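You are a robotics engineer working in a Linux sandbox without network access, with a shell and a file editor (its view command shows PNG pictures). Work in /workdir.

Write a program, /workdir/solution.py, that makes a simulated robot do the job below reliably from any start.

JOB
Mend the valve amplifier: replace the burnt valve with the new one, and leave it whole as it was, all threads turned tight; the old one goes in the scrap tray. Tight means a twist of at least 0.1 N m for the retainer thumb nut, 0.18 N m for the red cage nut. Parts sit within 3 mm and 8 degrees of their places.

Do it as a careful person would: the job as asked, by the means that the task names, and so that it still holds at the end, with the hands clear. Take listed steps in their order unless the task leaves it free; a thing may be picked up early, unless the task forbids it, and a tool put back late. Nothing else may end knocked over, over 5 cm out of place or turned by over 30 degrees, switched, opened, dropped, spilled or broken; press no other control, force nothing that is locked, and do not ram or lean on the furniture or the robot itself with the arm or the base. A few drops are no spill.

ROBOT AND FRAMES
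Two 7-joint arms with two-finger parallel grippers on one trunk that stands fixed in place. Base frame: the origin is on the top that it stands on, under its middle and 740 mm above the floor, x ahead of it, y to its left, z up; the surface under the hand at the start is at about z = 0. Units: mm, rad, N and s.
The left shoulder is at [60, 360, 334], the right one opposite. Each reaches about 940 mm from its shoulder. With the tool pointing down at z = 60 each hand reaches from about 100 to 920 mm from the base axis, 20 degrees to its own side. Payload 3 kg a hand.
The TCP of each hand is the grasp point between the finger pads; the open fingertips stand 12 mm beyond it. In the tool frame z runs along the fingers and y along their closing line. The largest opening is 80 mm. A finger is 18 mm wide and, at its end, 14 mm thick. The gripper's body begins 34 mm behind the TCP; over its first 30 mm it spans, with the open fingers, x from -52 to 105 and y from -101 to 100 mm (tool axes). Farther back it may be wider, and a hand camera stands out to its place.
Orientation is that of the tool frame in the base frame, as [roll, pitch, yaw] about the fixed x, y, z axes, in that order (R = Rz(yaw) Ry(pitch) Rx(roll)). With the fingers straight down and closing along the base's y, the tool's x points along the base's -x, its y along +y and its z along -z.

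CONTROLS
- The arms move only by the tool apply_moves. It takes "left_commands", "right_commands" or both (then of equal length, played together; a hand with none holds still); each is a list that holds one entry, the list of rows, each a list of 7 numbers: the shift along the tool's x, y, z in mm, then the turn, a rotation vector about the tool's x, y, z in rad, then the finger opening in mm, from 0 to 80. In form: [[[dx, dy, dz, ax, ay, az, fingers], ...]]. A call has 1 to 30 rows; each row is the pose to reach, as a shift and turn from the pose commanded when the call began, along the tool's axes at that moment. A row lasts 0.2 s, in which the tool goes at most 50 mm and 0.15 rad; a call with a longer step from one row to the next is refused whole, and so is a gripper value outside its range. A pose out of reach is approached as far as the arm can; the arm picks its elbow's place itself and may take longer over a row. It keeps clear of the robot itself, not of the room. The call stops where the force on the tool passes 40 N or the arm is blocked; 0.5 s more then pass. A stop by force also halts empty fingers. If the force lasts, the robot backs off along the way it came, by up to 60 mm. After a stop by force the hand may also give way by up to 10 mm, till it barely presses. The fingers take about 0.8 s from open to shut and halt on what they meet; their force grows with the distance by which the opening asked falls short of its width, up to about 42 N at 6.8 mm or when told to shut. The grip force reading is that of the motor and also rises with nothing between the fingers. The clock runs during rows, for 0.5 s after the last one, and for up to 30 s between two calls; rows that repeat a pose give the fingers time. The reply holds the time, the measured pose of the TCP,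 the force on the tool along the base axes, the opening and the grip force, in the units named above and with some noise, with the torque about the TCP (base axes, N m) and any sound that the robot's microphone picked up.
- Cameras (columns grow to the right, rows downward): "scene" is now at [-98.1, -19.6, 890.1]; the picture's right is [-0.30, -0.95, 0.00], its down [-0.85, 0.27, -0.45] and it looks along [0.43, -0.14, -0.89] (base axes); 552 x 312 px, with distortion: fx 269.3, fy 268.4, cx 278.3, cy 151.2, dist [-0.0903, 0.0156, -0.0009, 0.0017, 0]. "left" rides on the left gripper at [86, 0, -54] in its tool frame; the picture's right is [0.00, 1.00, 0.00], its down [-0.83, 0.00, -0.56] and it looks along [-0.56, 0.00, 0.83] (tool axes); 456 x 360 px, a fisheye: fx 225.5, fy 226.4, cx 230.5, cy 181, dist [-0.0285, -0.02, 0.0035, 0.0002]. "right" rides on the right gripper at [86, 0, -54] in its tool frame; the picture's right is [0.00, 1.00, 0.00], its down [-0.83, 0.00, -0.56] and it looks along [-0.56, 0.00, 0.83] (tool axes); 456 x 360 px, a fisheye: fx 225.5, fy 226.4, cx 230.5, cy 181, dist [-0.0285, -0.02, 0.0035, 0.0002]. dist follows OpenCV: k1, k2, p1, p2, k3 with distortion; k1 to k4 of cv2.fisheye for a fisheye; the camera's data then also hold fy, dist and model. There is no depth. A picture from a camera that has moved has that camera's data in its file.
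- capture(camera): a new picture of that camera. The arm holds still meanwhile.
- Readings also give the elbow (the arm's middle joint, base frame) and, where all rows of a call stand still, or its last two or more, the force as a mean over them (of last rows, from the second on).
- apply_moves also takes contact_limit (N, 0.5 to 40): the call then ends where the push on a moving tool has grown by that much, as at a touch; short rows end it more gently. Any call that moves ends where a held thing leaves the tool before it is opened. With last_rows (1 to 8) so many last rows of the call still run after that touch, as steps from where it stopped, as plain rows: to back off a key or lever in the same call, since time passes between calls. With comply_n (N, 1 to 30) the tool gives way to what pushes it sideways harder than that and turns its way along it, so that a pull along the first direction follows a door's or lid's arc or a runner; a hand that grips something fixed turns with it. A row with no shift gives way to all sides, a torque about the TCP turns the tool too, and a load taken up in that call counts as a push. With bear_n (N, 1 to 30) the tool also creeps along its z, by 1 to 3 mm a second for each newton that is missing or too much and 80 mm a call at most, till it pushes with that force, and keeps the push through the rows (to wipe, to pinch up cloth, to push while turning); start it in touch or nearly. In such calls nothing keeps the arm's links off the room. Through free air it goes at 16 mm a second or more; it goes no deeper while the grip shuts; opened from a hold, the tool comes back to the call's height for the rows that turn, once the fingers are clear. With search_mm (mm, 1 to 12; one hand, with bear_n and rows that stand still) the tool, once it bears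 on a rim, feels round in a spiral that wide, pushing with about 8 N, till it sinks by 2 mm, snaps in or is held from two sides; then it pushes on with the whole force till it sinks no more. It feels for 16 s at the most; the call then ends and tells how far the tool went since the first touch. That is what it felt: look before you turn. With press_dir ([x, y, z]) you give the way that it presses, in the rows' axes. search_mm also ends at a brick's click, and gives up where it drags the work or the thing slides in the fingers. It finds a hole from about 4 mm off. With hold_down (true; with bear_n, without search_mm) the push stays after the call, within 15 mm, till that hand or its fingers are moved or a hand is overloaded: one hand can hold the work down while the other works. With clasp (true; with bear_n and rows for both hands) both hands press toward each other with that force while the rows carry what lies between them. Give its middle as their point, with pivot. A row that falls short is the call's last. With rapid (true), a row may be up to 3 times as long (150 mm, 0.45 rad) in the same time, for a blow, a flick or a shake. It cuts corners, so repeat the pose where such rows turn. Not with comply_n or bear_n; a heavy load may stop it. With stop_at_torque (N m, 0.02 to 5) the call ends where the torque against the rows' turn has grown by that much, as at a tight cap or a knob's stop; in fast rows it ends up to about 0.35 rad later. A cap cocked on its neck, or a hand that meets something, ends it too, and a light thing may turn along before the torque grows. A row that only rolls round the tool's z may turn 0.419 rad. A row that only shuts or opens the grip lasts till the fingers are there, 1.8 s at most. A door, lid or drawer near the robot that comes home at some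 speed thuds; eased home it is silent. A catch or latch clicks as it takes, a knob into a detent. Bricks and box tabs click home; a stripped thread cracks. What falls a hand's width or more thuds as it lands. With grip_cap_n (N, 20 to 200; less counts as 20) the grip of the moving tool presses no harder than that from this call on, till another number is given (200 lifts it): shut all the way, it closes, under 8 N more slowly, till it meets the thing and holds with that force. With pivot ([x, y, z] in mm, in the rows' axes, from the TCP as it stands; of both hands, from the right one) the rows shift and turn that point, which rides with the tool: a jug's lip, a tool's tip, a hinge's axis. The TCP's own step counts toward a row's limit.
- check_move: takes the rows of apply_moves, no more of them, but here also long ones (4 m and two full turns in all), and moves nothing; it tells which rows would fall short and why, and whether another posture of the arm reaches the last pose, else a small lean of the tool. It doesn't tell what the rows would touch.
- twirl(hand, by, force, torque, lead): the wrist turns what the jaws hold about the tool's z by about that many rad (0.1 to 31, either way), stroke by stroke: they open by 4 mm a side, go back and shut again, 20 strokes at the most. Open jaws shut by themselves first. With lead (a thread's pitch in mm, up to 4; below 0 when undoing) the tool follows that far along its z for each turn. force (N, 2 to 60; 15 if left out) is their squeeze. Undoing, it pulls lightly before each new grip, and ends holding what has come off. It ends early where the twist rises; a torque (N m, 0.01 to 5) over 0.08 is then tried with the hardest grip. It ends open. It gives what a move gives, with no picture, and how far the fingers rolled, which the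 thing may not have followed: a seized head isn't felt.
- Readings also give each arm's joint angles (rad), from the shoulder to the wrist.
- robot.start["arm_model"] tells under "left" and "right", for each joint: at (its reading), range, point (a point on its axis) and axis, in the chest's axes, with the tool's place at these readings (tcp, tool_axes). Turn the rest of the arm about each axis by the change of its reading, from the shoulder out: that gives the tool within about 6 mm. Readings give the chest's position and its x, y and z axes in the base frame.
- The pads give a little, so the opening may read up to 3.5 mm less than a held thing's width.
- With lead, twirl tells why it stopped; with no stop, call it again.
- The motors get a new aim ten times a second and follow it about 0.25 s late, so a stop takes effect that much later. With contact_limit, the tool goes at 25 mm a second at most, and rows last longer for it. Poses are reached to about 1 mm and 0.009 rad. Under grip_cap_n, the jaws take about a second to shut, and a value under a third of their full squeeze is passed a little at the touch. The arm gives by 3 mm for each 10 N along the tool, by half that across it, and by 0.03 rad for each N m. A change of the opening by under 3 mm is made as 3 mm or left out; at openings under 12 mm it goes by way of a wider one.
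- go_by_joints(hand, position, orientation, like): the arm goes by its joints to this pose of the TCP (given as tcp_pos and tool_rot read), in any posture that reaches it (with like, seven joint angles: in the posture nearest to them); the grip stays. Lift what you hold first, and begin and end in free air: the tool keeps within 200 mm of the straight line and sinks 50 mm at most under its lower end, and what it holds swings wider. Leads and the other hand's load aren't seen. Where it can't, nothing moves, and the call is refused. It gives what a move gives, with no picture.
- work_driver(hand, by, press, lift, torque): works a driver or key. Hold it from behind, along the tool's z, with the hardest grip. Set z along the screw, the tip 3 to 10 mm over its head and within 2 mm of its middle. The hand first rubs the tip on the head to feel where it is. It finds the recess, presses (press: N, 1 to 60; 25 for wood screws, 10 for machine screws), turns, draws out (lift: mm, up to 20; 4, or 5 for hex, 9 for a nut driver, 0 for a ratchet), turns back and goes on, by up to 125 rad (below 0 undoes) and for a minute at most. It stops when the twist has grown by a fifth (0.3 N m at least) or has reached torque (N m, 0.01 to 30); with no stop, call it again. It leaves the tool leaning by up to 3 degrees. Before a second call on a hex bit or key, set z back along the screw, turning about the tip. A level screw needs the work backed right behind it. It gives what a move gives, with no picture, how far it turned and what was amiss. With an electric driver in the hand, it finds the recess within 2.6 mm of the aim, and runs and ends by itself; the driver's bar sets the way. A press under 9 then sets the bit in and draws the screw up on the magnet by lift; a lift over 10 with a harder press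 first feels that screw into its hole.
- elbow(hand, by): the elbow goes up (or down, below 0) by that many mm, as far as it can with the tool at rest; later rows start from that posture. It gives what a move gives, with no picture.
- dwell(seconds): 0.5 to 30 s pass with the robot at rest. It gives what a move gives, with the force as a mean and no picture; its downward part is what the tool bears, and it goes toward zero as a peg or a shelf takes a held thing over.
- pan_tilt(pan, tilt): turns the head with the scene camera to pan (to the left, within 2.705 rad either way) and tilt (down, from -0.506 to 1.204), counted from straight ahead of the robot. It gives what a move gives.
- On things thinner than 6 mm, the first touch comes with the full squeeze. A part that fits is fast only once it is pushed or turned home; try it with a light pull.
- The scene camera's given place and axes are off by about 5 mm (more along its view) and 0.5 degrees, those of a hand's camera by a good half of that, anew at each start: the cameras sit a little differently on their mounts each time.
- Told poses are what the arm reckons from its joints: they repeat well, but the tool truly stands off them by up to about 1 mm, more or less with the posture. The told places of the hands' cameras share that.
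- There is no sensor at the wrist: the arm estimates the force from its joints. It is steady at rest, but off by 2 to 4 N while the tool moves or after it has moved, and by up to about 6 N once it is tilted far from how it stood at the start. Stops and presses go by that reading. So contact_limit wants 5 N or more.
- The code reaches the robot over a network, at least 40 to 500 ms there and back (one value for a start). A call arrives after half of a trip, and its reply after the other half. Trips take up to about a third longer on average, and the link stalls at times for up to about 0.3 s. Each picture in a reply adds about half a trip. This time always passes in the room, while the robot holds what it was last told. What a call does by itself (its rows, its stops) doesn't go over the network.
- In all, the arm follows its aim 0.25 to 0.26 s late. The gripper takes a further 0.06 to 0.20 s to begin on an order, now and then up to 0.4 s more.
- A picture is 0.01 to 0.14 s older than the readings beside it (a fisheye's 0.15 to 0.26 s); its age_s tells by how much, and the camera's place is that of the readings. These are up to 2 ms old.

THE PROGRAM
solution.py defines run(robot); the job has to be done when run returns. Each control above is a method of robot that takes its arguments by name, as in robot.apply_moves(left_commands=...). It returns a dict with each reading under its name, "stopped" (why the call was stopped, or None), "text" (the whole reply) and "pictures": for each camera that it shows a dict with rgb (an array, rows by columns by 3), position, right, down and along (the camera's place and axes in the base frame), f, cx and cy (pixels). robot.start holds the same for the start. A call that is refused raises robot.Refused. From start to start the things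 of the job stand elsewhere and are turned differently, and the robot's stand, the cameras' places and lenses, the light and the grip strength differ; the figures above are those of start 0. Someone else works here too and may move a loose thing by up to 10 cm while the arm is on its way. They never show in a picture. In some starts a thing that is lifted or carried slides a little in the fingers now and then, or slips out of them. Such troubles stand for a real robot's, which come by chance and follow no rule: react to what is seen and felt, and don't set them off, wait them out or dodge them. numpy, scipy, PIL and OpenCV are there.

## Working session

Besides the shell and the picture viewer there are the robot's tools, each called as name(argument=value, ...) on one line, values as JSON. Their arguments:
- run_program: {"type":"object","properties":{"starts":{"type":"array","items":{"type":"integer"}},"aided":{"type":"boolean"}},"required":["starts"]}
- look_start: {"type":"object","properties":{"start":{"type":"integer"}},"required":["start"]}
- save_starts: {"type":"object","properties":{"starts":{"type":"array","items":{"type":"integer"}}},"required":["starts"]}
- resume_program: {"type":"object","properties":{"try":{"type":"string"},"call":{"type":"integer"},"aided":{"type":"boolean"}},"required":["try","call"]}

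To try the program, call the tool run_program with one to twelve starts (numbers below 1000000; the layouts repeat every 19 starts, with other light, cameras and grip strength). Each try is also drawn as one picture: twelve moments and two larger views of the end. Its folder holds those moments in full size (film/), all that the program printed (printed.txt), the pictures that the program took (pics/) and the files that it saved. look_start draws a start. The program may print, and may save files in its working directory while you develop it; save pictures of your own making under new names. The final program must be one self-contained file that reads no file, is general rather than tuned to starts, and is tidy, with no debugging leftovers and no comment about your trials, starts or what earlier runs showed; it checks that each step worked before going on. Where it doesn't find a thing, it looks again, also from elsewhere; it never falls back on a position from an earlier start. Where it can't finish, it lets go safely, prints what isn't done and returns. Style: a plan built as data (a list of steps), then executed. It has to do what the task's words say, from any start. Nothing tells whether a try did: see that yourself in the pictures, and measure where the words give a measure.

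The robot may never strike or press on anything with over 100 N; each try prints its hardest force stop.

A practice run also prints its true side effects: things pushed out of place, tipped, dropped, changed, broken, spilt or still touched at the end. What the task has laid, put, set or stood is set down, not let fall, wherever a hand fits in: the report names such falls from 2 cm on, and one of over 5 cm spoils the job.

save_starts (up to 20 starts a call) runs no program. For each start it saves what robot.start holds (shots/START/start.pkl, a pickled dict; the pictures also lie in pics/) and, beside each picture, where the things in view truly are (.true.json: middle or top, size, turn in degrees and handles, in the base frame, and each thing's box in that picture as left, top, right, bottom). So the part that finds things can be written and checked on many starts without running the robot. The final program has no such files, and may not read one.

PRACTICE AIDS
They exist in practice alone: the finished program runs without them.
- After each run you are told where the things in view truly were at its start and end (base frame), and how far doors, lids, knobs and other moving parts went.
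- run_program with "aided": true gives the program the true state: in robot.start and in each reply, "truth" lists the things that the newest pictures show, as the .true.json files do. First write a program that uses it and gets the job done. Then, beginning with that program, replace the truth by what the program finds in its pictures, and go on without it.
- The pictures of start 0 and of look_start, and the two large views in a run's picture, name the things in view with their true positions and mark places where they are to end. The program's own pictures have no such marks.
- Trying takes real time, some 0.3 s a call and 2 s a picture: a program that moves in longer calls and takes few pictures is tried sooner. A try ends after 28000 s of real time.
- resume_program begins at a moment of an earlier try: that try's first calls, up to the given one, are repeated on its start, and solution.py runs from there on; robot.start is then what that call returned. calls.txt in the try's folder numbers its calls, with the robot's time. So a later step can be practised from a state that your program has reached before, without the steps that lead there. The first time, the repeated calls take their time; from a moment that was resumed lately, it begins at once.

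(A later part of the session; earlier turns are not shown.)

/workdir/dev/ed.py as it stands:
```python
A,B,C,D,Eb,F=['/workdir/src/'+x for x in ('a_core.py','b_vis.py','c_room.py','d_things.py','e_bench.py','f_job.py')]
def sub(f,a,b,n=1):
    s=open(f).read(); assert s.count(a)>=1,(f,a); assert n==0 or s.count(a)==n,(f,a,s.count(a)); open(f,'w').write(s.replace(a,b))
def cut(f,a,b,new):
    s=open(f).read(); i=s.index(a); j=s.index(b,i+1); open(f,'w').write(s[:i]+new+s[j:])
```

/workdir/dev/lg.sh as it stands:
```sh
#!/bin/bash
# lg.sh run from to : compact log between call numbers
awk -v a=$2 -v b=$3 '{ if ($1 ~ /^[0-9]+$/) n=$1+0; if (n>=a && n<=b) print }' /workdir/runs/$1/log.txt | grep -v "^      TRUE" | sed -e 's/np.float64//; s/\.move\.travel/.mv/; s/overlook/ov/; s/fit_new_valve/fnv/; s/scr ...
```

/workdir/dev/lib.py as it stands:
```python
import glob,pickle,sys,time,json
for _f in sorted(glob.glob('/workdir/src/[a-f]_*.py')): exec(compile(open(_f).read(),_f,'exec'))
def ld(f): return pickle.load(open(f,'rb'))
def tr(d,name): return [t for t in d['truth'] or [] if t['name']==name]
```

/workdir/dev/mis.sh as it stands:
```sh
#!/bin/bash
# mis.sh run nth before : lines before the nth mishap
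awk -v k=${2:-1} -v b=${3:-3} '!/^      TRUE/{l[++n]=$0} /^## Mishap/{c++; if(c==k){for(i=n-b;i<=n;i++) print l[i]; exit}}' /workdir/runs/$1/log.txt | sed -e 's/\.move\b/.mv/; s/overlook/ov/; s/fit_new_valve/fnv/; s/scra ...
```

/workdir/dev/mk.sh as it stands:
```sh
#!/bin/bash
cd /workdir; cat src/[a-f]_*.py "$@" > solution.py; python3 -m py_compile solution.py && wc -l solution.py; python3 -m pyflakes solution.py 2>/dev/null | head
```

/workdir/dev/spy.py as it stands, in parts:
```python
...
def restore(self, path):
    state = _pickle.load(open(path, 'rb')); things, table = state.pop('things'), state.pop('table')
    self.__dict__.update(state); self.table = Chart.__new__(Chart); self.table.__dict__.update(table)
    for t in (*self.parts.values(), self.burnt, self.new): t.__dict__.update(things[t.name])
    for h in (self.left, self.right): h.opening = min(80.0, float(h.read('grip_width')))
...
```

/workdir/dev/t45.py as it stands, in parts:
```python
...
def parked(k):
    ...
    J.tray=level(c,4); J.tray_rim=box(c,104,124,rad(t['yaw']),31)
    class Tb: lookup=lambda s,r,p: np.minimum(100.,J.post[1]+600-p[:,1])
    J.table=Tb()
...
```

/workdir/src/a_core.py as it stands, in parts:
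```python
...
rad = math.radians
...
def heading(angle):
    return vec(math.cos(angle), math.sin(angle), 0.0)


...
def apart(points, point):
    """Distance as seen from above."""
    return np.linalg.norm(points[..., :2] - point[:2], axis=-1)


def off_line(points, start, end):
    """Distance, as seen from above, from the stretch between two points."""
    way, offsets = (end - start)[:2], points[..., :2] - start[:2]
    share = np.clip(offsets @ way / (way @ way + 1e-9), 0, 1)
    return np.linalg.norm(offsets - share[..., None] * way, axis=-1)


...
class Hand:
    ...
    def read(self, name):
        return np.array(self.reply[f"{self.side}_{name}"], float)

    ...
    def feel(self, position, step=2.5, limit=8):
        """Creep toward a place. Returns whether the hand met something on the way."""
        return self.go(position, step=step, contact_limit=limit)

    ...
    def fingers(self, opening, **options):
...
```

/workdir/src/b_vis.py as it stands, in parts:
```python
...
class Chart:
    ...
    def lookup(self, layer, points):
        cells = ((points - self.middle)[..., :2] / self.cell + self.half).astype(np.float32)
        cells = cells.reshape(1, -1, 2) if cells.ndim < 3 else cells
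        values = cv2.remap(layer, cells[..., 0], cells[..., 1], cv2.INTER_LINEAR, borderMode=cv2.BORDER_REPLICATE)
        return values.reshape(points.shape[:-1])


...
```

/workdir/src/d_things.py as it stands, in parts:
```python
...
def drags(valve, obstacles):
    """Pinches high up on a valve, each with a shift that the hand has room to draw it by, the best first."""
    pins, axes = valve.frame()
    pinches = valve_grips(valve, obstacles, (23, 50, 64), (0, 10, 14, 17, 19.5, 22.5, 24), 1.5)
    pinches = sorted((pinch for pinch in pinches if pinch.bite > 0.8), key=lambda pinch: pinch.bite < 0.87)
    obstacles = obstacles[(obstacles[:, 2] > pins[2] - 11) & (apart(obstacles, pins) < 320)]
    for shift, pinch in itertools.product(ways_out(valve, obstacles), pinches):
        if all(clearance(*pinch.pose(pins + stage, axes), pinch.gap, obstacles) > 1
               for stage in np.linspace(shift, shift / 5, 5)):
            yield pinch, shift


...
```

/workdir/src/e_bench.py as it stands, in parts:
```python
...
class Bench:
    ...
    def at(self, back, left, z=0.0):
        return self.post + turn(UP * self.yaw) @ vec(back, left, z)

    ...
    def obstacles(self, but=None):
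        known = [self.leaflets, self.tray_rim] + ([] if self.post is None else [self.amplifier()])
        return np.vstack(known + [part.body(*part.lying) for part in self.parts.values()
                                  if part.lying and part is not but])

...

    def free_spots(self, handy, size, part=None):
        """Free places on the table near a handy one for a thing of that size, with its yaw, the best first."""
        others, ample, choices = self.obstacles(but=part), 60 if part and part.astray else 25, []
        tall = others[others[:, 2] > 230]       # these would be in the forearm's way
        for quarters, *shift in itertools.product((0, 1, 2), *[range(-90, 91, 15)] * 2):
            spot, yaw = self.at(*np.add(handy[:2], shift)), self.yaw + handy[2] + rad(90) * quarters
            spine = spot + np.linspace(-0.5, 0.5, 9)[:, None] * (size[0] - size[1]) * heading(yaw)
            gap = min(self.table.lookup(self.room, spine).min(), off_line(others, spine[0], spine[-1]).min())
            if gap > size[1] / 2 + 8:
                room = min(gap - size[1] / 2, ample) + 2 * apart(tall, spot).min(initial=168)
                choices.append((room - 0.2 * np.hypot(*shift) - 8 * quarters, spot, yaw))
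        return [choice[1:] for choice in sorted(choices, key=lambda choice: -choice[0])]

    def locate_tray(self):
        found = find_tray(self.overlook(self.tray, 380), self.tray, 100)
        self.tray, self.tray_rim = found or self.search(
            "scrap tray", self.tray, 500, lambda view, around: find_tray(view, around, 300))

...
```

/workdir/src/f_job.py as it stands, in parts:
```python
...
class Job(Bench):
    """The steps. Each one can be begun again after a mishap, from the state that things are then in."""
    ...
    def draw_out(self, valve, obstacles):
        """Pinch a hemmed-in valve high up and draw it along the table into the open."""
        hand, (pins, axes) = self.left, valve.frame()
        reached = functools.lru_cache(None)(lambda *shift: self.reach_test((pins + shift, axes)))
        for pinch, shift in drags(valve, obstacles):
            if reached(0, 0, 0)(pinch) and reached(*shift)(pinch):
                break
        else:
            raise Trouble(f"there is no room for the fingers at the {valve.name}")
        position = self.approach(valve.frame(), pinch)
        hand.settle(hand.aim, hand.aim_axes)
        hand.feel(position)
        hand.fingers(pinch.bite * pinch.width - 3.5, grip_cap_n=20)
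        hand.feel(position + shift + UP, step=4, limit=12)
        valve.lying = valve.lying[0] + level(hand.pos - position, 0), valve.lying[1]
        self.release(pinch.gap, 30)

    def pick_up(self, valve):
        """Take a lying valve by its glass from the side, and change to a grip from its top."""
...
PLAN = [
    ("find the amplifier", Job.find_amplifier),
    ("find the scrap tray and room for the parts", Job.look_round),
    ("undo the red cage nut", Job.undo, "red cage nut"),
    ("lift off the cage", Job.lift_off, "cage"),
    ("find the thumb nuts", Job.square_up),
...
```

run_program(starts=[39,40,45,68,70], aided=true)

```text
start 39: the program ran to its end; ended at 1408 s after 714 calls; force stops 0; side effects: none; picture: runs/031_start39/film.png
truly, at the start (base frame, mm): valve cage middle [254.0, 112.0, 107.0], turned -90.0 degrees; new valve middle [226.0, -117.0, 15.0], turned 110.0 degrees; red cage nut middle [254.0, 112.0, 170.0], turned -90.0 degrees; burnt valve middle [254.0, 47.0, 96.0], turned -90.0 degrees; scrap top [265.0, 389.0, 4.0], turned -87.0 degrees; leaflet middle [517.0, 113.0, 133.0], turned -94.0 degrees; red bar magnet middle [371.0, -233.0, 13.0], turned -90.0 degrees
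truly, at the end (base frame, mm): valve cage middle [252.0, 112.0, 107.0], turned -91.0 degrees; red cage nut middle [253.0, 112.0, 170.0], turned -32.0 degrees; burnt valve middle [263.0, 379.0, 19.0], turned -2.0 degrees; scrap top [265.0, 389.0, 4.0], turned -87.0 degrees; valve amplifier middle [297.0, 110.0, 87.0], turned -90.0 degrees; valve amplifier tone knob middle [202.0, 116.0, 32.0], turned to 0.0 degrees (shut 0.0, open 300.0); valve amplifier volume knob middle [203.0, 173.0, 32.0], turned to 0.0 degrees (shut 0.0, open 300.0); leaflet middle [517.0, 113.0, 133.0], turned -94.0 degrees; valve holding block middle [214.0, -70.0, 11.0], turned -68.0 degrees; black coil middle [306.0, -725.0, 15.0], turned -90.0 degrees; cream coil middle [364.0, -725.0, 15.0], turned -90.0 degrees; pole piece board middle [286.0, -725.0, 9.0], turned -90.0 degrees; leaflet middle [570.0, -510.0, 133.0], turned -90.0 degrees; scrap tray middle [265.0, 389.0, 15.0], turned -87.0 degrees
truly, parts that move: valve amplifier tone knob turns from 0 (shut) to 300 (open) degrees: 0 at the start, 0 to 0 on the way, 0 at the end; valve amplifier volume knob turns from 0 (shut) to 300 (open) degrees: 0 at the start, 0 to 0 on the way, 0 at the end
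Mishap: stopped in row 1 (left hand): the held thing left the tool; the commanded pose is now the measured one.
Mishap: stopped in row 1 (left hand): the held thing left the tool; the commanded pose is now the measured one.
The amplifier is mended.

start 40: the program ran to its end; ended at 1238 s after 659 calls; force stops 0; side effects: none; picture: runs/031_start40/film.png
truly, at the start (base frame, mm): valve cage middle [304.0, 12.0, 107.0], turned -90.0 degrees; new valve middle [345.0, -251.0, 15.0], turned -83.0 degrees; red cage nut middle [304.0, 12.0, 170.0], turned -90.0 degrees; burnt valve middle [304.0, -53.0, 96.0], turned -90.0 degrees; scrap top [317.0, 248.0, 4.0], turned -89.0 degrees; leaflet middle [618.0, 119.0, 133.0], turned -91.0 degrees; red bar magnet middle [421.0, -333.0, 13.0], turned -90.0 degrees; valve holding block middle [316.0, -195.0, 11.0], turned -90.0 degrees; blue bar magnet middle [421.0, -437.0, 13.0], turned -90.0 degrees; brass base plate middle [348.0, -385.0, 31.0], turned -90.0 degrees; valve amplifier middle [349.0, 10.0, 87.0], turned -90.0 degrees
truly, at the end (base frame, mm): valve cage middle [303.0, 13.0, 107.0], turned -90.0 degrees; new valve middle [302.0, -52.0, 96.0], turned -91.0 degrees; red cage nut middle [303.0, 13.0, 170.0], turned -29.0 degrees; burnt valve middle [312.0, 241.0, 19.0], turned -19.0 degrees; scrap top [317.0, 248.0, 4.0], turned -89.0 degrees; valve amplifier middle [347.0, 10.0, 87.0], turned -91.0 degrees; valve amplifier tone knob middle [252.0, 16.0, 32.0], turned to 0.0 degrees (shut 0.0, open 300.0); valve amplifier volume knob middle [253.0, 73.0, 32.0], turned to 0.0 degrees (shut 0.0, open 300.0); valve holding block middle [316.0, -195.0, 11.0], turned -90.0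 degrees; scrap tray middle [317.0, 248.0, 15.0], turned -89.0 degrees; leaflet middle [618.0, 119.0, 133.0], turned -91.0 degrees; pickup cover middle [248.0, -385.0, 25.0], turned -90.0 degrees; blue bar magnet middle [421.0, -437.0, 13.0], turned -90.0 degrees; brass base plate middle [348.0, -385.0, 31.0], turned -90.0 degrees; leaflet middle [620.0, -610.0, 133.0], turned -90.0 degrees; black coil middle [356.0, -825.0, 15.0], turned -90.0 degrees
truly, parts that move: valve amplifier tone knob turns from 0 (shut) to 300 (open) degrees: 0 at the start, 0 to 0 on the way, 0 at the end; valve amplifier volume knob turns from 0 (shut) to 300 (open) degrees: 0 at the start, 0 to 0 on the way, 0 at the end
The amplifier is mended.

start 45: the program ran to its end; ended at 1542 s after 720 calls; force stops 0; side effects: none; picture: runs/031_start45/film.png
truly, at the start (base frame, mm): valve cage middle [254.0, -38.0, 107.0], turned -90.0 degrees; new valve middle [414.0, -234.0, 15.0], turned 7.0 degrees; red cage nut middle [254.0, -38.0, 170.0], turned -90.0 degrees; burnt valve middle [254.0, -103.0, 96.0], turned -90.0 degrees; scrap top [232.0, 230.0, 4.0], turned -91.0 degrees; leaflet middle [561.0, 2.0, 133.0], turned -93.0 degrees; red bar magnet middle [371.0, -383.0, 13.0], turned -90.0 degrees; leaflet middle [570.0, -660.0, 133.0], turned -90.0 degrees; valve amplifier middle [299.0, -40.0, 87.0], turned -90.0 degrees; blue bar magnet middle [371.0, -487.0, 13.0], turned -90.0 degrees; brass base plate middle [298.0, -435.0, 31.0], turned -90.0 degrees; valve holding block middle [353.0, -245.0, 11.0], turned -99.0 degrees; cover board middle [281.0, -435.0, 8.0], turned -90.0 degrees
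truly, at the end (base frame, mm): valve cage middle [253.0, -36.0, 107.0], turned -91.0 degrees; red cage nut middle [252.0, -37.0, 170.0], turned -32.0 degrees; burnt valve middle [225.0, 231.0, 19.0], turned -71.0 degrees; scrap top [232.0, 230.0, 4.0], turned -91.0 degrees; valve amplifier middle [297.0, -39.0, 87.0], turned -91.0 degrees; valve amplifier tone knob middle [202.0, -33.0, 32.0], turned to 0.0 degrees (shut 0.0, open 300.0); valve amplifier volume knob middle [203.0, 24.0, 32.0], turned to 0.0 degrees (shut 0.0, open 300.0); leaflet middle [561.0, 2.0, 133.0], turned -93.0 degrees; valve holding block middle [353.0, -245.0, 11.0], turned -99.0 degrees; blue bar magnet middle [371.0, -487.0, 13.0], turned -90.0 degrees; leaflet middle [570.0, -660.0, 133.0], turned -90.0 degrees; brass base plate middle [298.0, -435.0, 31.0], turned -90.0 degrees; scrap tray middle [232.0, 230.0, 15.0], turned -91.0 degrees; pickup cover middle [198.0, -435.0, 25.0], turned -90.0 degrees; cover board middle [281.0, -435.0, 8.0], turned -90.0 degrees; red bar magnet middle [371.0, -383.0, 13.0], turned -90.0 degrees
truly, parts that move: valve amplifier tone knob turns from 0 (shut) to 300 (open) degrees: 0 at the start, 0 to 0 on the way, 0 at the end; valve amplifier volume knob turns from 0 (shut) to 300 (open) degrees: 0 at the start, 0 to 0 on the way, 0 at the end
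Mishap: the inner thumb nut is no longer where it stood.
The amplifier is mended.

start 68: the program ran to its end; ended at 1340 s after 709 calls; force stops 0; side effects: none; picture: runs/031_start68/film.png
truly, at the start (base frame, mm): valve cage middle [254.0, -38.0, 107.0], turned -90.0 degrees; new valve middle [339.0, -276.0, 15.0], turned 12.0 degrees; red cage nut middle [254.0, -38.0, 170.0], turned -90.0 degrees; burnt valve middle [254.0, -103.0, 96.0], turned -90.0 degrees; scrap top [306.0, 231.0, 4.0], turned -82.0 degrees; leaflet middle [549.0, 27.0, 133.0], turned -86.0 degrees; red bar magnet middle [371.0, -383.0, 13.0], turned -90.0 degrees; valve amplifier middle [299.0, -40.0, 87.0], turned -90.0 degrees; valve holding block middle [273.0, -260.0, 11.0], turned -112.0 degrees; brass base plate middle [298.0, -435.0, 31.0], turned -90.0 degrees; blue bar magnet middle [371.0, -487.0, 13.0], turned -90.0 degrees; cover board middle [281.0, -435.0, 8.0], turned -90.0 degrees; scrap tray middle [306.0, 231.0, 15.0], turned -82.0 degrees
truly, at the end (base frame, mm): valve cage middle [252.0, -38.0, 107.0], turned -91.0 degrees; red cage nut middle [252.0, -37.0, 170.0], turned -38.0 degrees; burnt valve middle [298.0, 222.0, 19.0], turned -21.0 degrees; scrap top [306.0, 231.0, 4.0], turned -82.0 degrees; valve amplifier middle [297.0, -39.0, 87.0], turned -91.0 degrees; valve amplifier tone knob middle [202.0, -33.0, 32.0], turned to 0.0 degrees (shut 0.0, open 300.0); valve amplifier volume knob middle [202.0, 24.0, 32.0], turned to 0.0 degrees (shut 0.0, open 300.0); leaflet middle [549.0, 27.0, 133.0], turned -86.0 degrees; valve holding block middle [273.0, -260.0, 11.0], turned -112.0 degrees; blue bar magnet middle [371.0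, -487.0, 13.0], turned -90.0 degrees; brass base plate middle [298.0, -435.0, 31.0], turned -90.0 degrees; leaflet middle [570.0, -660.0, 133.0], turned -90.0 degrees; pickup cover middle [198.0, -435.0, 25.0], turned -90.0 degrees; scrap tray middle [306.0, 231.0, 15.0], turned -82.0 degrees; cover board middle [281.0, -435.0, 8.0], turned -90.0 degrees; red bar magnet middle [371.0, -383.0, 13.0], turned -90.0 degrees
truly, parts that move: valve amplifier tone knob turns from 0 (shut) to 300 (open) degrees: 0 at the start, 0 to 0 on the way, 0 at the end; valve amplifier volume knob turns from 0 (shut) to 300 (open) degrees: 0 at the start, 0 to 0 on the way, 0 at the end
The amplifier is mended.

start 70: the program ran to its end; ended at 1303 s after 705 calls; force stops 0; side effects: none; picture: runs/031_start70/film.png
truly, at the start (base frame, mm): valve cage middle [254.0, 112.0, 107.0], turned -90.0 degrees; new valve middle [143.0, 58.0, 15.0], turned -84.0 degrees; red cage nut middle [254.0, 112.0, 170.0], turned -90.0 degrees; burnt valve middle [254.0, 47.0, 96.0], turned -90.0 degrees; scrap top [323.0, 374.0, 4.0], turned -128.0 degrees; leaflet middle [552.0, 223.0, 133.0], turned -91.0 degrees; valve amplifier middle [299.0, 110.0, 87.0], turned -90.0 degrees; red bar magnet middle [371.0, -233.0, 13.0], turned -90.0 degrees; scrap tray middle [323.0, 374.0, 15.0], turned -128.0 degrees
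truly, at the end (base frame, mm): valve cage middle [252.0, 113.0, 107.0], turned -91.0 degrees; red cage nut middle [252.0, 114.0, 170.0], turned -37.0 degrees; burnt valve middle [321.0, 365.0, 19.0], turned 7.0 degrees; scrap top [323.0, 374.0, 4.0], turned -128.0 degrees; valve amplifier middle [296.0, 111.0, 87.0], turned -91.0 degrees; valve amplifier tone knob middle [201.0, 118.0, 32.0], turned to 0.0 degrees (shut 0.0, open 300.0); valve amplifier volume knob middle [202.0, 175.0, 32.0], turned to 0.0 degrees (shut 0.0, open 300.0); valve holding block middle [167.0, 3.0, 11.0], turned -114.0 degrees; leaflet middle [552.0, 223.0, 133.0], turned -91.0 degrees; black coil middle [306.0, -725.0, 15.0], turned -90.0 degrees; cream coil middle [364.0, -725.0, 15.0], turned -90.0 degrees; pole piece board middle [286.0, -725.0, 9.0], turned -90.0 degrees; scrap tray middle [323.0, 374.0, 15.0], turned -128.0 degrees; leaflet middle [570.0, -510.0, 133.0], turned -90.0 degrees
truly, parts that move: valve amplifier volume knob turns from 0 (shut) to 300 (open) degrees: 0 at the start, 0 to 0 on the way, 0 at the end; valve amplifier tone knob turns from 0 (shut) to 300 (open) degrees: 0 at the start, 0 to 0 on the way, 0 at the end
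The amplifier is mended.
```

```bash
cd /workdir; bash dev/mis.sh 031_start39 1 5 230; echo; bash dev/mis.sh 031_start39 2 8 230; echo; bash dev/mis.sh 031_start45 1 3; cat dev/vy.py; python3 dev/vy.py 031; grep -h "^STEP" runs/031_start39/log.txt | tr '\n' ';'; tail -qn1 runs/031*/log.txt
```

```text
309 t570 fnv.pick_up.draw_out.settle L [243.9 -114.6 51.9] yaw 18 tilt 8 F [0.7 -0.9 -1.1] Tz 0.26 w 40.0 0.0   
310 t572 fnv.pick_up.draw_out.settle L [243.8 -114.1 51.2] yaw 18 tilt 8 F [-0.1 -2.3 -2.1] Tz 0.22 w 40.0 0.0   
311 t574 fnv.pick_up.draw_out.feel L [244.4 -112.1 35.4] yaw 18 tilt 8 F [-0.9 -1.1 -2.4] Tz 0.25 w 40.0 0.0 CL8  
312 t576 fnv.pick_up.draw_out.fingers L [244.8 -113.4 38.6] yaw 18 tilt 8 F [-0.2 -2.0 -0.9] Tz 0.09 w 23.4 1.0 cap20 STOP row 1 the held thing left the tool
      TEXT left joints allow a turn about the tool's z of: [5.934 -1.047] | stopped in row 1 the held thing left the tool
## Mishap: stopped in row 1 the held thing left the tool

   > find_loose ('new valve' 4 np.float64(0.94) [224.2 -115.0 15.0] 198 'aspect' 0 'ground' 0.0)
329 t600 fnv.pick_up.draw_out.outer.approach.mv L [242.4 -113.9 50.5] yaw 18 tilt 8 F [-0.2 -2.8 -1.1] Tz 0.25 w 40.3 0.0   
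   > approach (23 1 0 -8 19.5 0)
330 t601 fnv.pick_up.draw_out.settle L [242.7 -114.3 50.5] yaw 18 tilt 8 F [0.0 -0.3 -2.4] Tz 0.33 w 40.3 0.1   
331 t603 fnv.pick_up.draw_out.settle L [242.6 -114.1 51.9] yaw 18 tilt 8 F [-1.1 -1.9 -2.7] Tz 0.18 w 40.3 0.0   
332 t604 fnv.pick_up.draw_out.settle L [243.0 -113.9 50.7] yaw 18 tilt 8 F [0.0 -1.6 -0.7] Tz 0.31 w 40.3 0.1   
333 t606 fnv.pick_up.draw_out.feel L [242.8 -113.1 35.2] yaw 18 tilt 8 F [0.1 -1.6 -0.8] Tz 0.38 w 40.3 0.1 CL8  
334 t609 fnv.pick_up.draw_out.fingers L [243.5 -113.3 38.1] yaw 18 tilt 8 F [0.5 -0.9 0.3] Tz 0.06 w 23.4 1.2 cap20 STOP row 1 the held thing left the tool
## Mishap: stopped in row 1 the held thing left the tool

492 t1004 do_up.start_thread.take.mv L [445.8 334.3 33.5] yaw -90 F [-0.1 0.5 1.3] Tz 0.17 w 27.0 0.0   
493 do_up.start_thread.take PIC left [445.0 421.0 88.0]
   > sightings ('inner thumb nut' [])
## Mishap: the inner thumb nut is no longer where it stood.
import glob,re,ast,sys
for run in sorted(sum([glob.glob('runs/'+a+'_*') for a in sys.argv[1:]],[])):
    L=open(run+'/log.txt').read().splitlines(); out=[]; snapped=False; last=None; ys=[]
    for i,l in enumerate(L):
        if l.startswith('      TRUE'):
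            T=ast.literal_eval(l[11:]); v=[t for t in T if t[0]=='new valve']
            if v and snapped and (not ys or ys[-1]!=v[0][2]): ys.append(v[0][2])
            if v: last=v[0]
        if '> find_mark' in l and 'None' not in l: out.append('mark %s(true %d)'%(l.split()[-1],(last[2]-90+180)%360-180))
        if 'fit_new_valve L' in l or 'fit_new_valve.lower_onto L' in l: out.append('y'+re.search(r'yaw (-?\d+)',l)[1])
        if 'HEARD snap' in l and 'fit_new' in l: snapped=True
    if snapped: print(run[5:],' '.join(out),'->',ys)
031_start39 mark 18(true 18) mark -181(true -180) -> [-90]
031_start40 mark 32(true 31) mark -181(true 179) -> [-91]
031_start45 mark 47(true 45) mark 177(true 178) -> [-92, -93]
031_start68 mark 24(true 22) mark -177(true -177) -> [-87, -88]
031_start70 mark 8(true 8) mark 181(true -179) -> [-89]
STEP 20 find_amplifier True;STEP 30 look_round True;STEP 80 undo red cage nut True;STEP 96 lift_off cage True;STEP 99 square_up True;STEP 148 undo outer thumb nut True;STEP 239 undo inner thumb nut True;STEP 255 lift_off retainer True;STEP 283 scrap_burnt_valve True;STEP 434 fit_new_valve True;STEP 457 put_back retainer True;STEP 524 do_up outer thumb nut True;STEP 619 do_up inner thumb nut True;STEP 622 square_up True;STEP 647 put_back cage True;STEP 713 do_up red cage nut True;STEP 714 draw_back True;real 2173
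real 1868
real 2282
real 2042
real 2039
```

```bash
cd /workdir && cat dev/sh.sh; bash dev/sh.sh 031_start39 284 392 200
```

```text
#!/bin/bash
# sh.sh run from to : only decisions, touches and grips
/workdir/dev/lg.sh $1 $2 $3 400 | grep -E "^   >|^##|STOP|grip.fingers|park.feel|close_on.feel|TRIAL" | grep -v TEXT | sed -E 's/trial\.[a-z_]+\.//; s/locate\.retrieve\./R./; s/ Tz -?[0-9.]+//; s/find_loose //; s/.aspect. /a/; s/.ground. /g/; s/ thumb nut//; s/ cage nut//' | cut -c1-${4:-150}
   > ('new valve' 160 (0.92) [224.0 -116.4 15.0] 197 a0 g0.0)
   > ('new valve' 40 (0.88) [225.7 -115.2 15.0] 198 a0 g0.0)
   > ('new valve' 4 (0.86) [225.5 -115.3 15.0] 198 a0 g0.0)
   > approach (23 1 0 -8 19.5 0)
312 t576 fnv.pick_up.draw_out.fingers L [244.8 -113.4 38.6] yaw 18 tilt 8 F [-0.2 -2.0 -0.9] w 23.4 1.0 cap20 STOP row 1 the held thing left the tool
## Mishap: stopped in row 1 the held thing left the tool
   > ('new valve' 40 (0.94) [225.6 -114.5 15.0] 199 a0 g0.0)
   > ('new valve' 4 (0.94) [224.2 -115.0 15.0] 198 a0 g0.0)
   > approach (23 1 0 -8 19.5 0)
334 t609 fnv.pick_up.draw_out.fingers L [243.5 -113.3 38.1] yaw 18 tilt 8 F [0.5 -0.9 0.3] w 23.4 1.2 cap20 STOP row 1 the held thing left the tool
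## Mishap: stopped in row 1 the held thing left the tool
   > ('new valve' 40 (0.83) [225.3 -114.5 15.0] 200 a0 g0.0)
   > ('new valve' 4 (0.82) [225.4 -114.3 15.0] 200 a0 g0.0)
   > approach (23 1 0 -8 19.5 0)
356 t637 fnv.pick_up.draw_out.feel L [228.1 -125.7 38.1] yaw 20 tilt 8 F [0.1 -0.1 0.6] w 23.8 1.7 CL12 STOP row 7 the held thing left the tool
   > ('new valve' 40 (0.82) [207.6 -123.9 15.0] 211 a0 g0.0)
   > ('new valve' 4 (0.78) [208.5 -124.9 15.0] 208 a0 g0.0)
   > approach (65 -1 0 8 (4.9) 0)
375 t663 fnv.pick_up.close_on.feel L [188.0 -134.8 18.8] yaw -152 tilt 8 F [0.3 -2.6 -0.6] w 35.8 0.1 CL8  
376 t665 fnv.pick_up.close_on.grip.fingers L [188.2 -135.0 18.9] yaw -152 tilt 8 F [1.5 -1.7 -1.2] w 27.0 26.8 cap30  
388 t691 fnv.pick_up.hold_base.grip.fingers R [450.4 -4.4 421.7] yaw 90 tilt 90 F [5.6 -2.1 0.2] w 30.7 26.7 cap30  
```

```bash
cd /workdir && grep -h "draw_out.fingers\|draw_out.outer.approach\|> approach" runs/0{20,22,24,25,26,31}*/log.txt | grep -B1 "draw_out.fingers" | grep -v "^--" | sed 's/.*draw_out.fingers//' | paste - - | sed "s/{'grip_cap_n': 20}//; s/(left hand): //; s/; the comm.*//" | cut -c1-200
```

```text
 L [235.3, -119.0, 35.2] yaw 7 tilt 20 F [1.5, -0.8, 1.5] Tz 0.02 w 28.7 17.2   	 L [382.2, -169.4, 35.3] yaw -110 tilt 33 F [2.3, -0.4, 0.2] Tz 0.15 w 27.6 13.2 {'grip_cap_n': 20}  
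 L [382.7, -191.9, 36.8] yaw -108 tilt 3 F [0.9, -0.3, 4.1] Tz -0.01 w 26.0 9.9   	 L [341.7, -295.1, 19.1] yaw -84 tilt 8 F [0.9, -0.6, 2.6] Tz -0.04 w 30.9 15.7 {'grip_cap_n': 20}  
 L [124.1, 58.4, 19.9] yaw 177 tilt 15 F [-0.9, 0.4, 1.5] Tz -0.22 w 30.9 16.8   	   > approach (23, 1, 0, 8, 19.5, 0)
 L [419.9, -252.0, 35.9] yaw -84 tilt 8 F [-0.4, 0.9, 3.6] Tz 0.01 w 25.8 8.6   	   > approach (23, 1, 0, -15, 19.5, 0)
 L [235.2, -119.7, 35.8] yaw 6 tilt 15 F [0.9, -0.7, 4.1] Tz 0.1 w 26.4 15.9   	   > approach (23, 1, -15, -15, 19.5, 0)
 L [233.2, -120.8, 34.1] yaw 7 tilt 19 F [1.1, 1.0, -0.3] Tz 0.08 w 29.0 16.7   	   > approach (23, -1, 30, 0, 19.5, 0)
 L [379.0, -168.5, 35.8] yaw -108 tilt 32 F [1.2, 0.3, 2.0] Tz 0.17 w 27.6 10.4   	   > approach (23, -1, 30, 8, 14.0, 0)
 L [392.4, -160.7, 29.3] yaw -107 tilt 33 F [1.7, 0.7, 0.0] Tz 0.1 w 30.4 13.3   	   > approach (23, 1, -15, -22, 17.0, 0)
 L [213.9, -31.4, 31.0] yaw -100 tilt 25 F [-1.6, -3.3, 0.9] Tz 0.14 w 30.7 17.6   	   > approach (23, -1, 0, 8, 10.0, 0)
 L [124.2, 57.9, 25.8] yaw -2 tilt 8 F [0.2, 0.4, 2.2] Tz -0.15 w 30.9 18.7   	   > approach (23, 1, 0, 8, 19.5, 0)
 L [419.7, -251.9, 36.2] yaw -85 tilt 8 F [-0.4, 0.3, 3.0] Tz -0.13 w 25.8 9.0   	   > approach (50, -1, 30, -8, 22.0, 0)
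 L [374.3, -194.2, 36.6] yaw -110 tilt 33 F [0.9, -0.4, 2.1] Tz 0.14 w 23.2 14.8   	   > approach (23, -1, 30, 8, 14.0, 0)
 L [384.3, -174.5, 29.7] yaw -104 tilt 33 F [-0.2, 0.0, 0.3] Tz 0.0 w 30.0 13.2   	   > approach (50, 1, 0, -22, 17.0, 0)
 L [183.3, -238.5, 30.8] yaw -108 tilt 22 F [1.1, 1.6, 0.2] Tz -0.11 w 25.1 10.8   	   > approach (23, 1, 0, -8, 19.5, 0)
 L [244.8, -113.4, 38.6] yaw 18 tilt 8 F [-0.2, -2.0, -0.9] Tz 0.09 w 23.4 1.0  STOP stopped in row 1 the held thing left the tool
 L [243.5, -113.3, 38.1] yaw 18 tilt 8 F [0.5, -0.9, 0.3] Tz 0.06 w 23.4 1.2  STOP stopped in row 1 the held thing left the tool
 L [243.6, -111.0, 36.8] yaw 20 tilt 8 F [0.1, -1.3, 2.2] Tz 0.18 w 24.6 5.0   	   > approach (23, 1, 0, 8, 17.0, 0)
 L [418.6, -250.9, 32.5] yaw -83 tilt 8 F [-0.1, 1.5, 1.1] Tz 0.2 w 29.2 16.0   	   > approach (23, 1, 0, 8, np.float64(3.5), 0)
 L [342.0, -295.4, 19.1] yaw -83 tilt 8 F [0.9, -1.2, 2.5] Tz 0.01 w 31.0 18.7   	   > approach (23, 1, -15, 15, np.float64(9.1), 0)
 L [123.7, 56.8, 23.7] yaw 176 tilt 20 F [-0.3, -0.1, 1.8] Tz 0.02 w 31.0 16.6   	
```

```bash
cd /workdir && python3 - <<'EOF'
exec(open('dev/ed.py').read())
sub(D,'key=lambda pinch: pinch.bite < 0.87)','key=lambda pinch: -min(pinch.bite, 0.92))')
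sub(F,'''        hand.fingers(pinch.bite * pinch.width - 3.5, grip_cap_n=20)
''','''        try:
            hand.fingers(pinch.bite * pinch.width - 3.5, grip_cap_n=20)
        except Trouble:     # the fingers rode up its round sides: they bear on it instead
            hand.feel(position)
''')
EOF
cat dev/x6.py | head -20; cat > dev/x8.py <<'EOF'
def resume(self,path): restore(self,path)
def only_pick(self):
    self.pick_up(self.new)
PLAN[:]=[('resume',resume,'/workdir/runs/031_start39/s0283.pkl'),('p',only_pick),('end',Job.draw_back)]
EOF
dev/mk.sh dev/spy.py dev/x8.py; time python3 dev/t30.py 0
```

```text
def resume(self):
    restore(self,'/workdir/runs/024_start37/s0284.pkl'); self.right.swing_to(*self.RIGHT_REST)
PLAN[:]=[('resume',resume),PLAN[9]]
1933 solution.py
0 0 OK [] (60, -1, 0, 0, np.float64(0.3)) 2
1 0 OK [((23, 1, 0, -8, 17.0), [-36, -27])] (50, 1, 0, 8, np.float64(4.3)) 16
2 0 OK [] (65, 1, 0, -8, np.float64(4.9)) 1
3 0 OK [] (50, 1, 0, 8, np.float64(4.3)) 1
4 0 OK [] (55, -1, -15, 0, np.float64(1.7)) 1
5 0 OK [] (65, 1, 0, 8, np.float64(4.9)) 1
6 0 OK [] (55, -1, 0, 0, np.float64(0.1)) 1
7 0 OK [((50, 1, -15, 8, 19.5), [18, -41])] (55, 1, 0, 0, np.float64(0.1)) 15
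8 0 OK [((64, 1, 0, -22, 17.0), [-13, -43])] (55, 1, 0, 0, np.float64(0.1)) 15
9 0 OK [((23, -1, 30, 15, 24.0), [20, -40])] (60, -1, 0, 0, np.float64(0.3)) 15
10 0 OK [] (50, 1, 0, 15, np.float64(8.1)) 2
11 0 OK [((23, 1, 0, 8, np.float64(3.5)), [15, 2])] (55, 1, -15, 0, np.float64(1.7)) 13
12 0 OK [((23, 1, -15, -22, 14.0), [-44, 11])] (55, 1, 0, -8, np.float64(4.5)) 11
13 0 OK [((23, -1, 15, 8, 14.0), [-17, 42])] (50, -1, 0, 15, np.float64(8.1)) 6
14 0 OK [] (50, 1, 0, 15, np.float64(8.1)) 1
15 0 OK [] (65, 1, 0, -8, np.float64(4.9)) 1
16 0 OK [] (55, 1, 0, 0, np.float64(0.1)) 1
17 0 OK [] (55, -1, 0, -8, np.float64(4.5)) 1
18 0 OK [((50, 1, 0, -30, 17.0), [-43, 13])] (55, 1, 0, 0, np.float64(0.1)) 9
0 0
real	0m17.444s
user	0m18.049s
sys	0m15.456s
```

resume_program(try="031_start39", call=283, aided=true)

```text
start 39: the program ran to its end; ended at 644 s after 71 calls; force stops 0; side effects: va valve is still touched; picture: runs/032_start39/film.png
truly, at the start (base frame, mm): valve cage middle [254.0, 112.0, 107.0], turned -90.0 degrees; new valve middle [226.0, -117.0, 15.0], turned 110.0 degrees; red cage nut middle [254.0, 112.0, 170.0], turned -90.0 degrees; burnt valve middle [254.0, 47.0, 96.0], turned -90.0 degrees; scrap top [265.0, 389.0, 4.0], turned -87.0 degrees; leaflet middle [517.0, 113.0, 133.0], turned -94.0 degrees; red bar magnet middle [371.0, -233.0, 13.0], turned -90.0 degrees
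truly, at the end (base frame, mm): valve retainer middle [457.0, 498.0, 5.0], turned -90.0 degrees; valve cage middle [490.0, 652.0, 55.0], turned 0.0 degrees; new valve middle [450.0, 0.0, 442.0], turned 105.0 degrees; retainer thumb nut middle [395.0, 497.0, 7.0], turned -156.0 degrees; red cage nut middle [384.0, 588.0, 9.0], turned -140.0 degrees; burnt valve middle [263.0, 379.0, 19.0], turned -2.0 degrees; scrap top [265.0, 389.0, 4.0], turned -87.0 degrees; leaflet middle [517.0, 113.0, 133.0], turned -94.0 degrees; valve amplifier middle [298.0, 110.0, 87.0], turned -90.0 degrees
truly, parts that move: valve amplifier tone knob turns from 0 (shut) to 300 (open) degrees: 0 at the start, 0 to 0 on the way, 0 at the end; valve amplifier volume knob turns from 0 (shut) to 300 (open) degrees: 0 at the start, 0 to 0 on the way, 0 at the end
The amplifier is mended.
```

```bash
cd /workdir && bash dev/lg.sh 032_start39 18 60 190 | grep -v settle | head -50; python3 dev/t45.py 6 fell
```

```text
18 only_pick.pick_up.lv.seek.examine.views_round.ov PIC left [223.0 -116.0 215.0]
   > find_loose ('new valve' 40 (0.88) [225.7 -115.4 15.0] 198 'aspect' 0 'ground' 0.0)
   > find_loose ('new valve' 4 (0.86) [225.5 -115.3 15.0] 198 'aspect' 0 'ground' 0.0)
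24 t564 only_pick.pick_up.draw_out.outer.approach.move L [244.3 -114.0 51.9] yaw 18 tilt 8 F [-1.0 -0.6 -0.6] Tz 0.22 w 40.0 0.0   
   > approach (23 1 0 -8 17.0 0)
27 t569 only_pick.pick_up.draw_out.feel L [244.9 -111.6 33.1] yaw 18 tilt 8 F [-0.6 -1.3 -1.4] Tz 0.32 w 40.0 0.1 CL8  
28 t571 only_pick.pick_up.draw_out.fingers L [244.8 -111.7 33.2] yaw 18 tilt 8 F [-0.4 -1.6 -1.2] Tz 0.32 w 29.1 15.2 cap20  
29 t573 only_pick.pick_up.draw_out.feel L [223.1 -129.9 33.8] yaw 18 tilt 8 F [1.7 0.9 -1.8] Tz 0.17 w 28.6 13.5 CL12  
30 t574 only_pick.pick_up.draw_out.release.fingers L [223.0 -129.8 33.7] yaw 18 tilt 8 F [1.7 1.1 -2.2] Tz 0.16 w 39.7 0.1   
31 t575 only_pick.pick_up.draw_out.release.back_off L [223.4 -133.4 63.4] yaw 18 tilt 8 F [1.5 -1.1 -1.9] Tz 0.31 w 39.7 0.1   
33 t580 only_pick.pick_up.lv.seek.examine.views_round.ov.move_to_first L [202.3 -158.9 140.3] yaw -75 tilt 15 F [-0.6 0.4 -1.4] Tz 0.12 w 39.7 0.1   
34 only_pick.pick_up.lv.seek.examine.views_round.ov PIC left [183.0 -92.0 215.0]
36 t584 only_pick.pick_up.lv.seek.examine.views_round.ov.move_to_first L [199.9 -241.3 140.9] yaw -77 tilt 15 F [0.0 -1.5 -1.7] Tz 0.19 w 39.7 0.2   
37 only_pick.pick_up.lv.seek.examine.views_round.ov PIC left [183.0 -174.0 216.0]
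39 t586 only_pick.pick_up.lv.seek.examine.views_round.ov.move_to_first L [223.9 -199.2 141.1] yaw -74 tilt 15 F [-0.4 -2.6 -2.4] Tz 0.03 w 39.7 0.0   
40 only_pick.pick_up.lv.seek.examine.views_round.ov PIC left [204.0 -132.0 216.0]
   > find_loose ('new valve' 40 (0.84) [203.4 -132.6 15.0] 199 'aspect' 0 'ground' 0.0)
   > find_loose ('new valve' 4 (0.82) [203.5 -132.6 15.0] 198 'aspect' 0 'ground' 0.0)
44 t593 only_pick.pick_up.outer.approach.move L [179.4 -135.0 49.3] yaw -162 tilt 8 F [0.8 -1.8 -0.6] Tz 0.23 w 35.5 0.0   
   > approach (65 -1 0 8 (4.9) 0)
46 t597 only_pick.pick_up.close_on.feel L [181.8 -139.3 19.0] yaw -162 tilt 8 F [1.5 -1.4 -0.7] Tz 0.19 w 35.5 0.0 CL8  
47 t598 only_pick.pick_up.close_on.grip.fingers L [181.8 -139.3 19.2] yaw -162 tilt 8 F [1.5 -1.5 -0.6] Tz 0.18 w 27.2 26.4 cap30  
48 t600 only_pick.pick_up.lift L [182.1 -139.0 49.0] yaw -162 tilt 8 F [-0.1 -2.5 -2.2] Tz 0.01 w 27.2 27.1   
50 t605 only_pick.pick_up.move L [450.1 150.1 459.9] yaw -90 F [0.3 -1.9 -1.8] Tz 0.13 w 27.2 27.2   
51 t608 only_pick.pick_up.swing_to L [449.8 94.7 464.6] yaw -90 tilt 90 F [1.5 -2.2 -3.0] Tz -0.02 w 27.2 25.8   
      TEXT 
52 t609 only_pick.pick_up.fingers R [300.5 -599.9 399.9] yaw -0 F [-1.1 0.1 0.5] Tz 0.01 w 52.0 0.0   
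      TEXT right joints allow a turn about the tool's z of: [3.84 -3.84]
53 t613 only_pick.pick_up.swing_to R [450.3 -60.3 422.1] yaw 90 tilt 90 F [1.9 -1.5 0.2] Tz 0.36 w 52.0 0.1   
58 t622 only_pick.pick_up.hold_base.feel R [449.9 -3.9 422.2] yaw 90 tilt 90 F [3.1 -1.7 1.0] Tz 0.43 w 52.0 0.0 CL8  
59 t624 only_pick.pick_up.hold_base.grip.fingers R [450.1 -4.0 422.1] yaw 90 tilt 90 F [3.3 -1.8 0.9] Tz 0.42 w 30.9 26.5 cap30  
60 t625 only_pick.pick_up.fingers L [450.2 4.9 464.9] yaw -90 tilt 90 F [2.2 -1.6 -0.5] Tz 0.06 w 44.2 0.1   
Counter({('ok', 2): 33, ('ok', 3): 23, ('loop', 9): 20, ('nospot', 1): 13, ('noroom', 1): 9, ('nospot', 2): 8, ('ok', 4): 5, ('noroom', 2): 1, ('ok', 8): 1, ('ok', 5): 1})
('nospot', 0, 'inner thumb nut', ['inv'], ([278.0, 353.0], -240))
('loop', 0, 'inner thumb nut', ['side', 'side', 'side', 'side', 'side', 'side', 'side', 'side', 'side'], ([291.0, 411.0], 53))
('nospot', 0, 'inner thumb nut', ['inv'], ([264.0, 367.0], -97))
('nospot', 3, 'inner thumb nut', ['inv'], ([263.0, 403.0], -39))
('noroom', 3, 'retainer', ['inv'], ([231.0, 418.0], 14))
('nospot', 4, 'inner thumb nut', ['lean', 'lean'], ([299.0, 452.0], 208))
('nospot', 4, 'inner thumb nut', ['inv'], ([251.0, 462.0], 114))
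('nospot', 5, 'inner thumb nut', ['side', 'side'], ([250.0, 398.0], -224))
('loop', 5, 'retainer', ['inv', 'inv', 'inv', 'inv', 'inv', 'inv', 'inv', 'inv', 'inv'], ([202.0, 347.0], -67))
('loop', 5, 'retainer', ['inv', 'inv', 'inv', 'inv', 'inv', 'inv', 'inv', 'inv', 'inv'], ([193.0, 417.0], -157))
('nospot', 5, 'inner thumb nut', ['side', 'side'], ([238.0, 366.0], -111))
('loop', 5, 'retainer', ['inv', 'inv', 'inv', 'inv', 'inv', 'inv', 'inv', 'inv', 'inv'], ([177.0, 431.0], -61))
('nospot', 5, 'inner thumb nut', ['side', 'side'], ([269.0, 396.0], -95))
('nospot', 6, 'inner thumb nut', ['inv'], ([265.0, 369.0], -149))
('noroom', 6, 'retainer', ['inv'], ([242.0, 360.0], -202))
('nospot', 6, 'inner thumb nut', ['inv'], ([263.0, 379.0], -51))
('loop', 6, 'retainer', ['inv', 'inv', 'inv', 'inv', 'inv', 'inv', 'inv', 'inv', 'inv'], ([173.0, 340.0], -169))
('loop', 6, 'retainer', ['inv', 'inv', 'inv', 'inv', 'inv', 'inv', 'inv', 'inv', 'inv'], ([190.0, 432.0], -50))
('nospot', 6, 'inner thumb nut', ['inv'], ([251.0, 393.0], -5))
('loop', 7, 'retainer', ['inv', 'inv', 'inv', 'inv', 'inv', 'inv', 'inv', 'inv', 'inv'], ([248.0, 414.0], 60))
('loop', 7, 'outer thumb nut', ['inv', 'side', 'side', 'side', 'side', 'side', 'side', 'side', 'side'], ([170.0, 416.0], -134))
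('loop', 7, 'inner thumb nut', ['side', 'side', 'side', 'side', 'side', 'side', 'side', 'side', 'side'], ([195.0, 421.0], -195))
('loop', 8, 'retainer', ['inv', 'inv', 'inv', 'inv', 'inv', 'inv', 'inv', 'inv', 'inv'], ([203.0, 383.0], -153))
('loop', 8, 'retainer', ['inv', 'inv', 'inv', 'inv', 'inv', 'inv', 'inv', 'inv', 'inv'], ([194.0, 379.0], -30))
('nospot', 8, 'inner thumb nut', ['side', 'side'], ([244.0, 408.0], -22))
('noroom', 9, 'retainer', ['inv'], ([225.0, 385.0], -76))
('noroom', 9, 'retainer', ['inv'], ([178.0, 357.0], -132))
('loop', 9, 'retainer', ['inv', 'inv', 'inv', 'inv', 'inv', 'inv', 'inv', 'inv', 'inv'], ([204.0, 386.0], -241))
('loop', 10, 'retainer', ['inv', 'inv', 'inv', 'inv', 'inv', 'inv', 'inv', 'inv', 'inv'], ([184.0, 331.0], -19))
('noroom', 10, 'retainer', ['inv', 'up'], ([208.0, 382.0], -117))
('nospot', 10, 'inner thumb nut', ['side'], ([267.0, 385.0], -125))
('loop', 11, 'outer thumb nut', ['side', 'side', 'side', 'side', 'side', 'side', 'side', 'side', 'side'], ([113.0, 378.0], -160))
('nospot', 11, 'inner thumb nut', ['inv'], ([216.0, 424.0], 186))
('noroom', 11, 'retainer', ['inv'], ([160.0, 429.0], 20))
('nospot', 11, 'inner thumb nut', ['lean', 'lean'], ([206.0, 455.0], -61))
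('nospot', 12, 'inner thumb nut', ['inv'], ([310.0, 386.0], -104))
('noroom', 12, 'retainer', ['inv'], ([185.0, 388.0], -85))
('loop', 12, 'retainer', ['inv', 'inv', 'inv', 'inv', 'inv', 'inv', 'inv', 'inv', 'inv'], ([198.0, 392.0], -229))
('loop', 13, 'retainer', ['inv', 'inv', 'inv', 'inv', 'inv', 'inv', 'inv', 'inv', 'inv'], ([168.0, 345.0], -12))
('loop', 13, 'retainer', ['inv', 'inv', 'inv', 'inv', 'inv', 'inv', 'inv', 'inv', 'inv'], ([175.0, 391.0], -214))
('nospot', 13, 'inner thumb nut', ['inv', 'inv'], ([208.0, 404.0], 54))
('nospot', 14, 'inner thumb nut', ['inv'], ([285.0, 433.0], 48))
('loop', 15, 'retainer', ['inv', 'inv', 'inv', 'inv', 'inv', 'inv', 'inv', 'inv', 'inv'], ([190.0, 340.0], 32))
('nospot', 15, 'inner thumb nut', ['inv'], ([260.0, 402.0], -200))
('noroom', 16, 'retainer', ['inv'], ([216.0, 444.0], 27))
('noroom', 16, 'retainer', ['inv'], ([180.0, 386.0], -113))
('nospot', 16, 'inner thumb nut', ['inv'], ([268.0, 392.0], 78))
('nospot', 17, 'inner thumb nut', ['lean', 'lean'], ([236.0, 388.0], -65))
('noroom', 17, 'retainer', ['inv'], ([193.0, 446.0], 141))
('loop', 18, 'retainer', ['inv', 'inv', 'inv', 'inv', 'inv', 'inv', 'inv', 'inv', 'inv'], ([208.0, 430.0], -62))
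('loop', 18, 'retainer', ['inv', 'inv', 'inv', 'inv', 'inv', 'inv', 'inv', 'inv', 'inv'], ([218.0, 428.0], 249))
```

```bash
cd /workdir && python3 - <<'EOF'
exec(open('dev/ed.py').read())
cut(Eb,'    def free_spots(self, handy','    def locate_tray(','''    def free_spots(self, handy, size, part=None):
        """Free places on the table near a handy one for a thing of that size, with its yaw, the best first.
        A stray part gets a wider choice and more room."""
        others, choices = self.obstacles(but=part), []
        reach, ample, turns = (180, 60, range(0, 360, 30)) if part and part.astray else (90, 25, (0, 90, 180))
        tall, others = others[others[:, 2] > 230], np.unique(np.round(others[:, :2] / 2) * 2, axis=0)
        for turned, *shift in itertools.product(turns, *[range(-reach, reach + 1, reach // 6)] * 2):
            spot, yaw = self.at(*np.add(handy[:2], shift)), self.yaw + handy[2] + rad(turned)
            spine = spot + np.linspace(-0.5, 0.5, 9)[:, None] * (size[0] - size[1]) * heading(yaw)
            gap = min(self.table.lookup(self.room, spine).min(), off_line(others, spine[0], spine[-1]).min())
            if gap > size[1] / 2 + 8:
                room = min(gap - size[1] / 2, ample) + 2 * apart(tall, spot).min(initial=168)   # for the forearm
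                choices.append((room - 0.2 * np.hypot(*shift) - 0.09 * turned, spot, yaw))
        return [choice[1:] for choice in sorted(choices, key=lambda choice: -choice[0])]

''')
EOF
sed -i 's/lookup=lambda s,r,p: np.minimum(100.,J.post\[1\]+600-p\[:,1\])/lookup=lambda s,r,p: np.minimum(np.minimum(100.,J.post[1]+600-p[:,1]),np.minimum(p[:,1]-J.post[1]-200,p[:,0]-J.post[0]+60))/' dev/t45.py; time python3 dev/t45.py 6 fell | cut -c1-170
```

```text
Counter({('ok', 3): 40, ('ok', 2): 36, ('ok', 4): 16, ('loop', 9): 12, ('noroom', 1): 9, ('ok', 7): 1})
('noroom', 3, 'retainer', ['inv'], ([231.0, 418.0], 14))
('loop', 5, 'retainer', ['inv', 'inv', 'inv', 'inv', 'inv', 'inv', 'inv', 'inv', 'inv'], ([202.0, 347.0], -67))
('loop', 5, 'retainer', ['inv', 'inv', 'inv', 'inv', 'inv', 'inv', 'inv', 'inv', 'inv'], ([193.0, 417.0], -157))
('noroom', 6, 'retainer', ['inv'], ([242.0, 360.0], -202))
('loop', 6, 'retainer', ['inv', 'inv', 'inv', 'inv', 'inv', 'inv', 'inv', 'inv', 'inv'], ([173.0, 340.0], -169))
('loop', 6, 'retainer', ['inv', 'inv', 'inv', 'inv', 'inv', 'inv', 'inv', 'inv', 'inv'], ([190.0, 432.0], -50))
('loop', 7, 'retainer', ['inv', 'inv', 'inv', 'inv', 'inv', 'inv', 'inv', 'inv', 'inv'], ([248.0, 414.0], 60))
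('noroom', 9, 'retainer', ['inv'], ([225.0, 385.0], -76))
('noroom', 9, 'retainer', ['inv'], ([178.0, 357.0], -132))
('loop', 9, 'retainer', ['inv', 'inv', 'inv', 'inv', 'inv', 'inv', 'inv', 'inv', 'inv'], ([204.0, 386.0], -241))
('loop', 10, 'retainer', ['inv', 'inv', 'inv', 'inv', 'inv', 'inv', 'inv', 'inv', 'inv'], ([184.0, 331.0], -19))
('noroom', 11, 'retainer', ['inv'], ([160.0, 429.0], 20))
('noroom', 12, 'retainer', ['inv'], ([185.0, 388.0], -85))
('loop', 12, 'retainer', ['inv', 'inv', 'inv', 'inv', 'inv', 'inv', 'inv', 'inv', 'inv'], ([198.0, 392.0], -229))
('loop', 13, 'retainer', ['inv', 'inv', 'inv', 'inv', 'inv', 'inv', 'inv', 'inv', 'inv'], ([175.0, 391.0], -214))
('loop', 13, 'inner thumb nut', ['inv', 'inv', 'side', 'side', 'side', 'side', 'side', 'side', 'side'], ([208.0, 404.0], 54))
('noroom', 16, 'retainer', ['inv'], ([216.0, 444.0], 27))
('noroom', 16, 'retainer', ['inv'], ([180.0, 386.0], -113))
('noroom', 17, 'retainer', ['inv'], ([193.0, 446.0], 141))
('loop', 18, 'retainer', ['inv', 'inv', 'inv', 'inv', 'inv', 'inv', 'inv', 'inv', 'inv'], ([208.0, 430.0], -62))
('loop', 18, 'retainer', ['inv', 'inv', 'inv', 'inv', 'inv', 'inv', 'inv', 'inv', 'inv'], ([218.0, 428.0], 249))
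real	2m36.753s
user	3m49.113s
sys	1m5.206s
```

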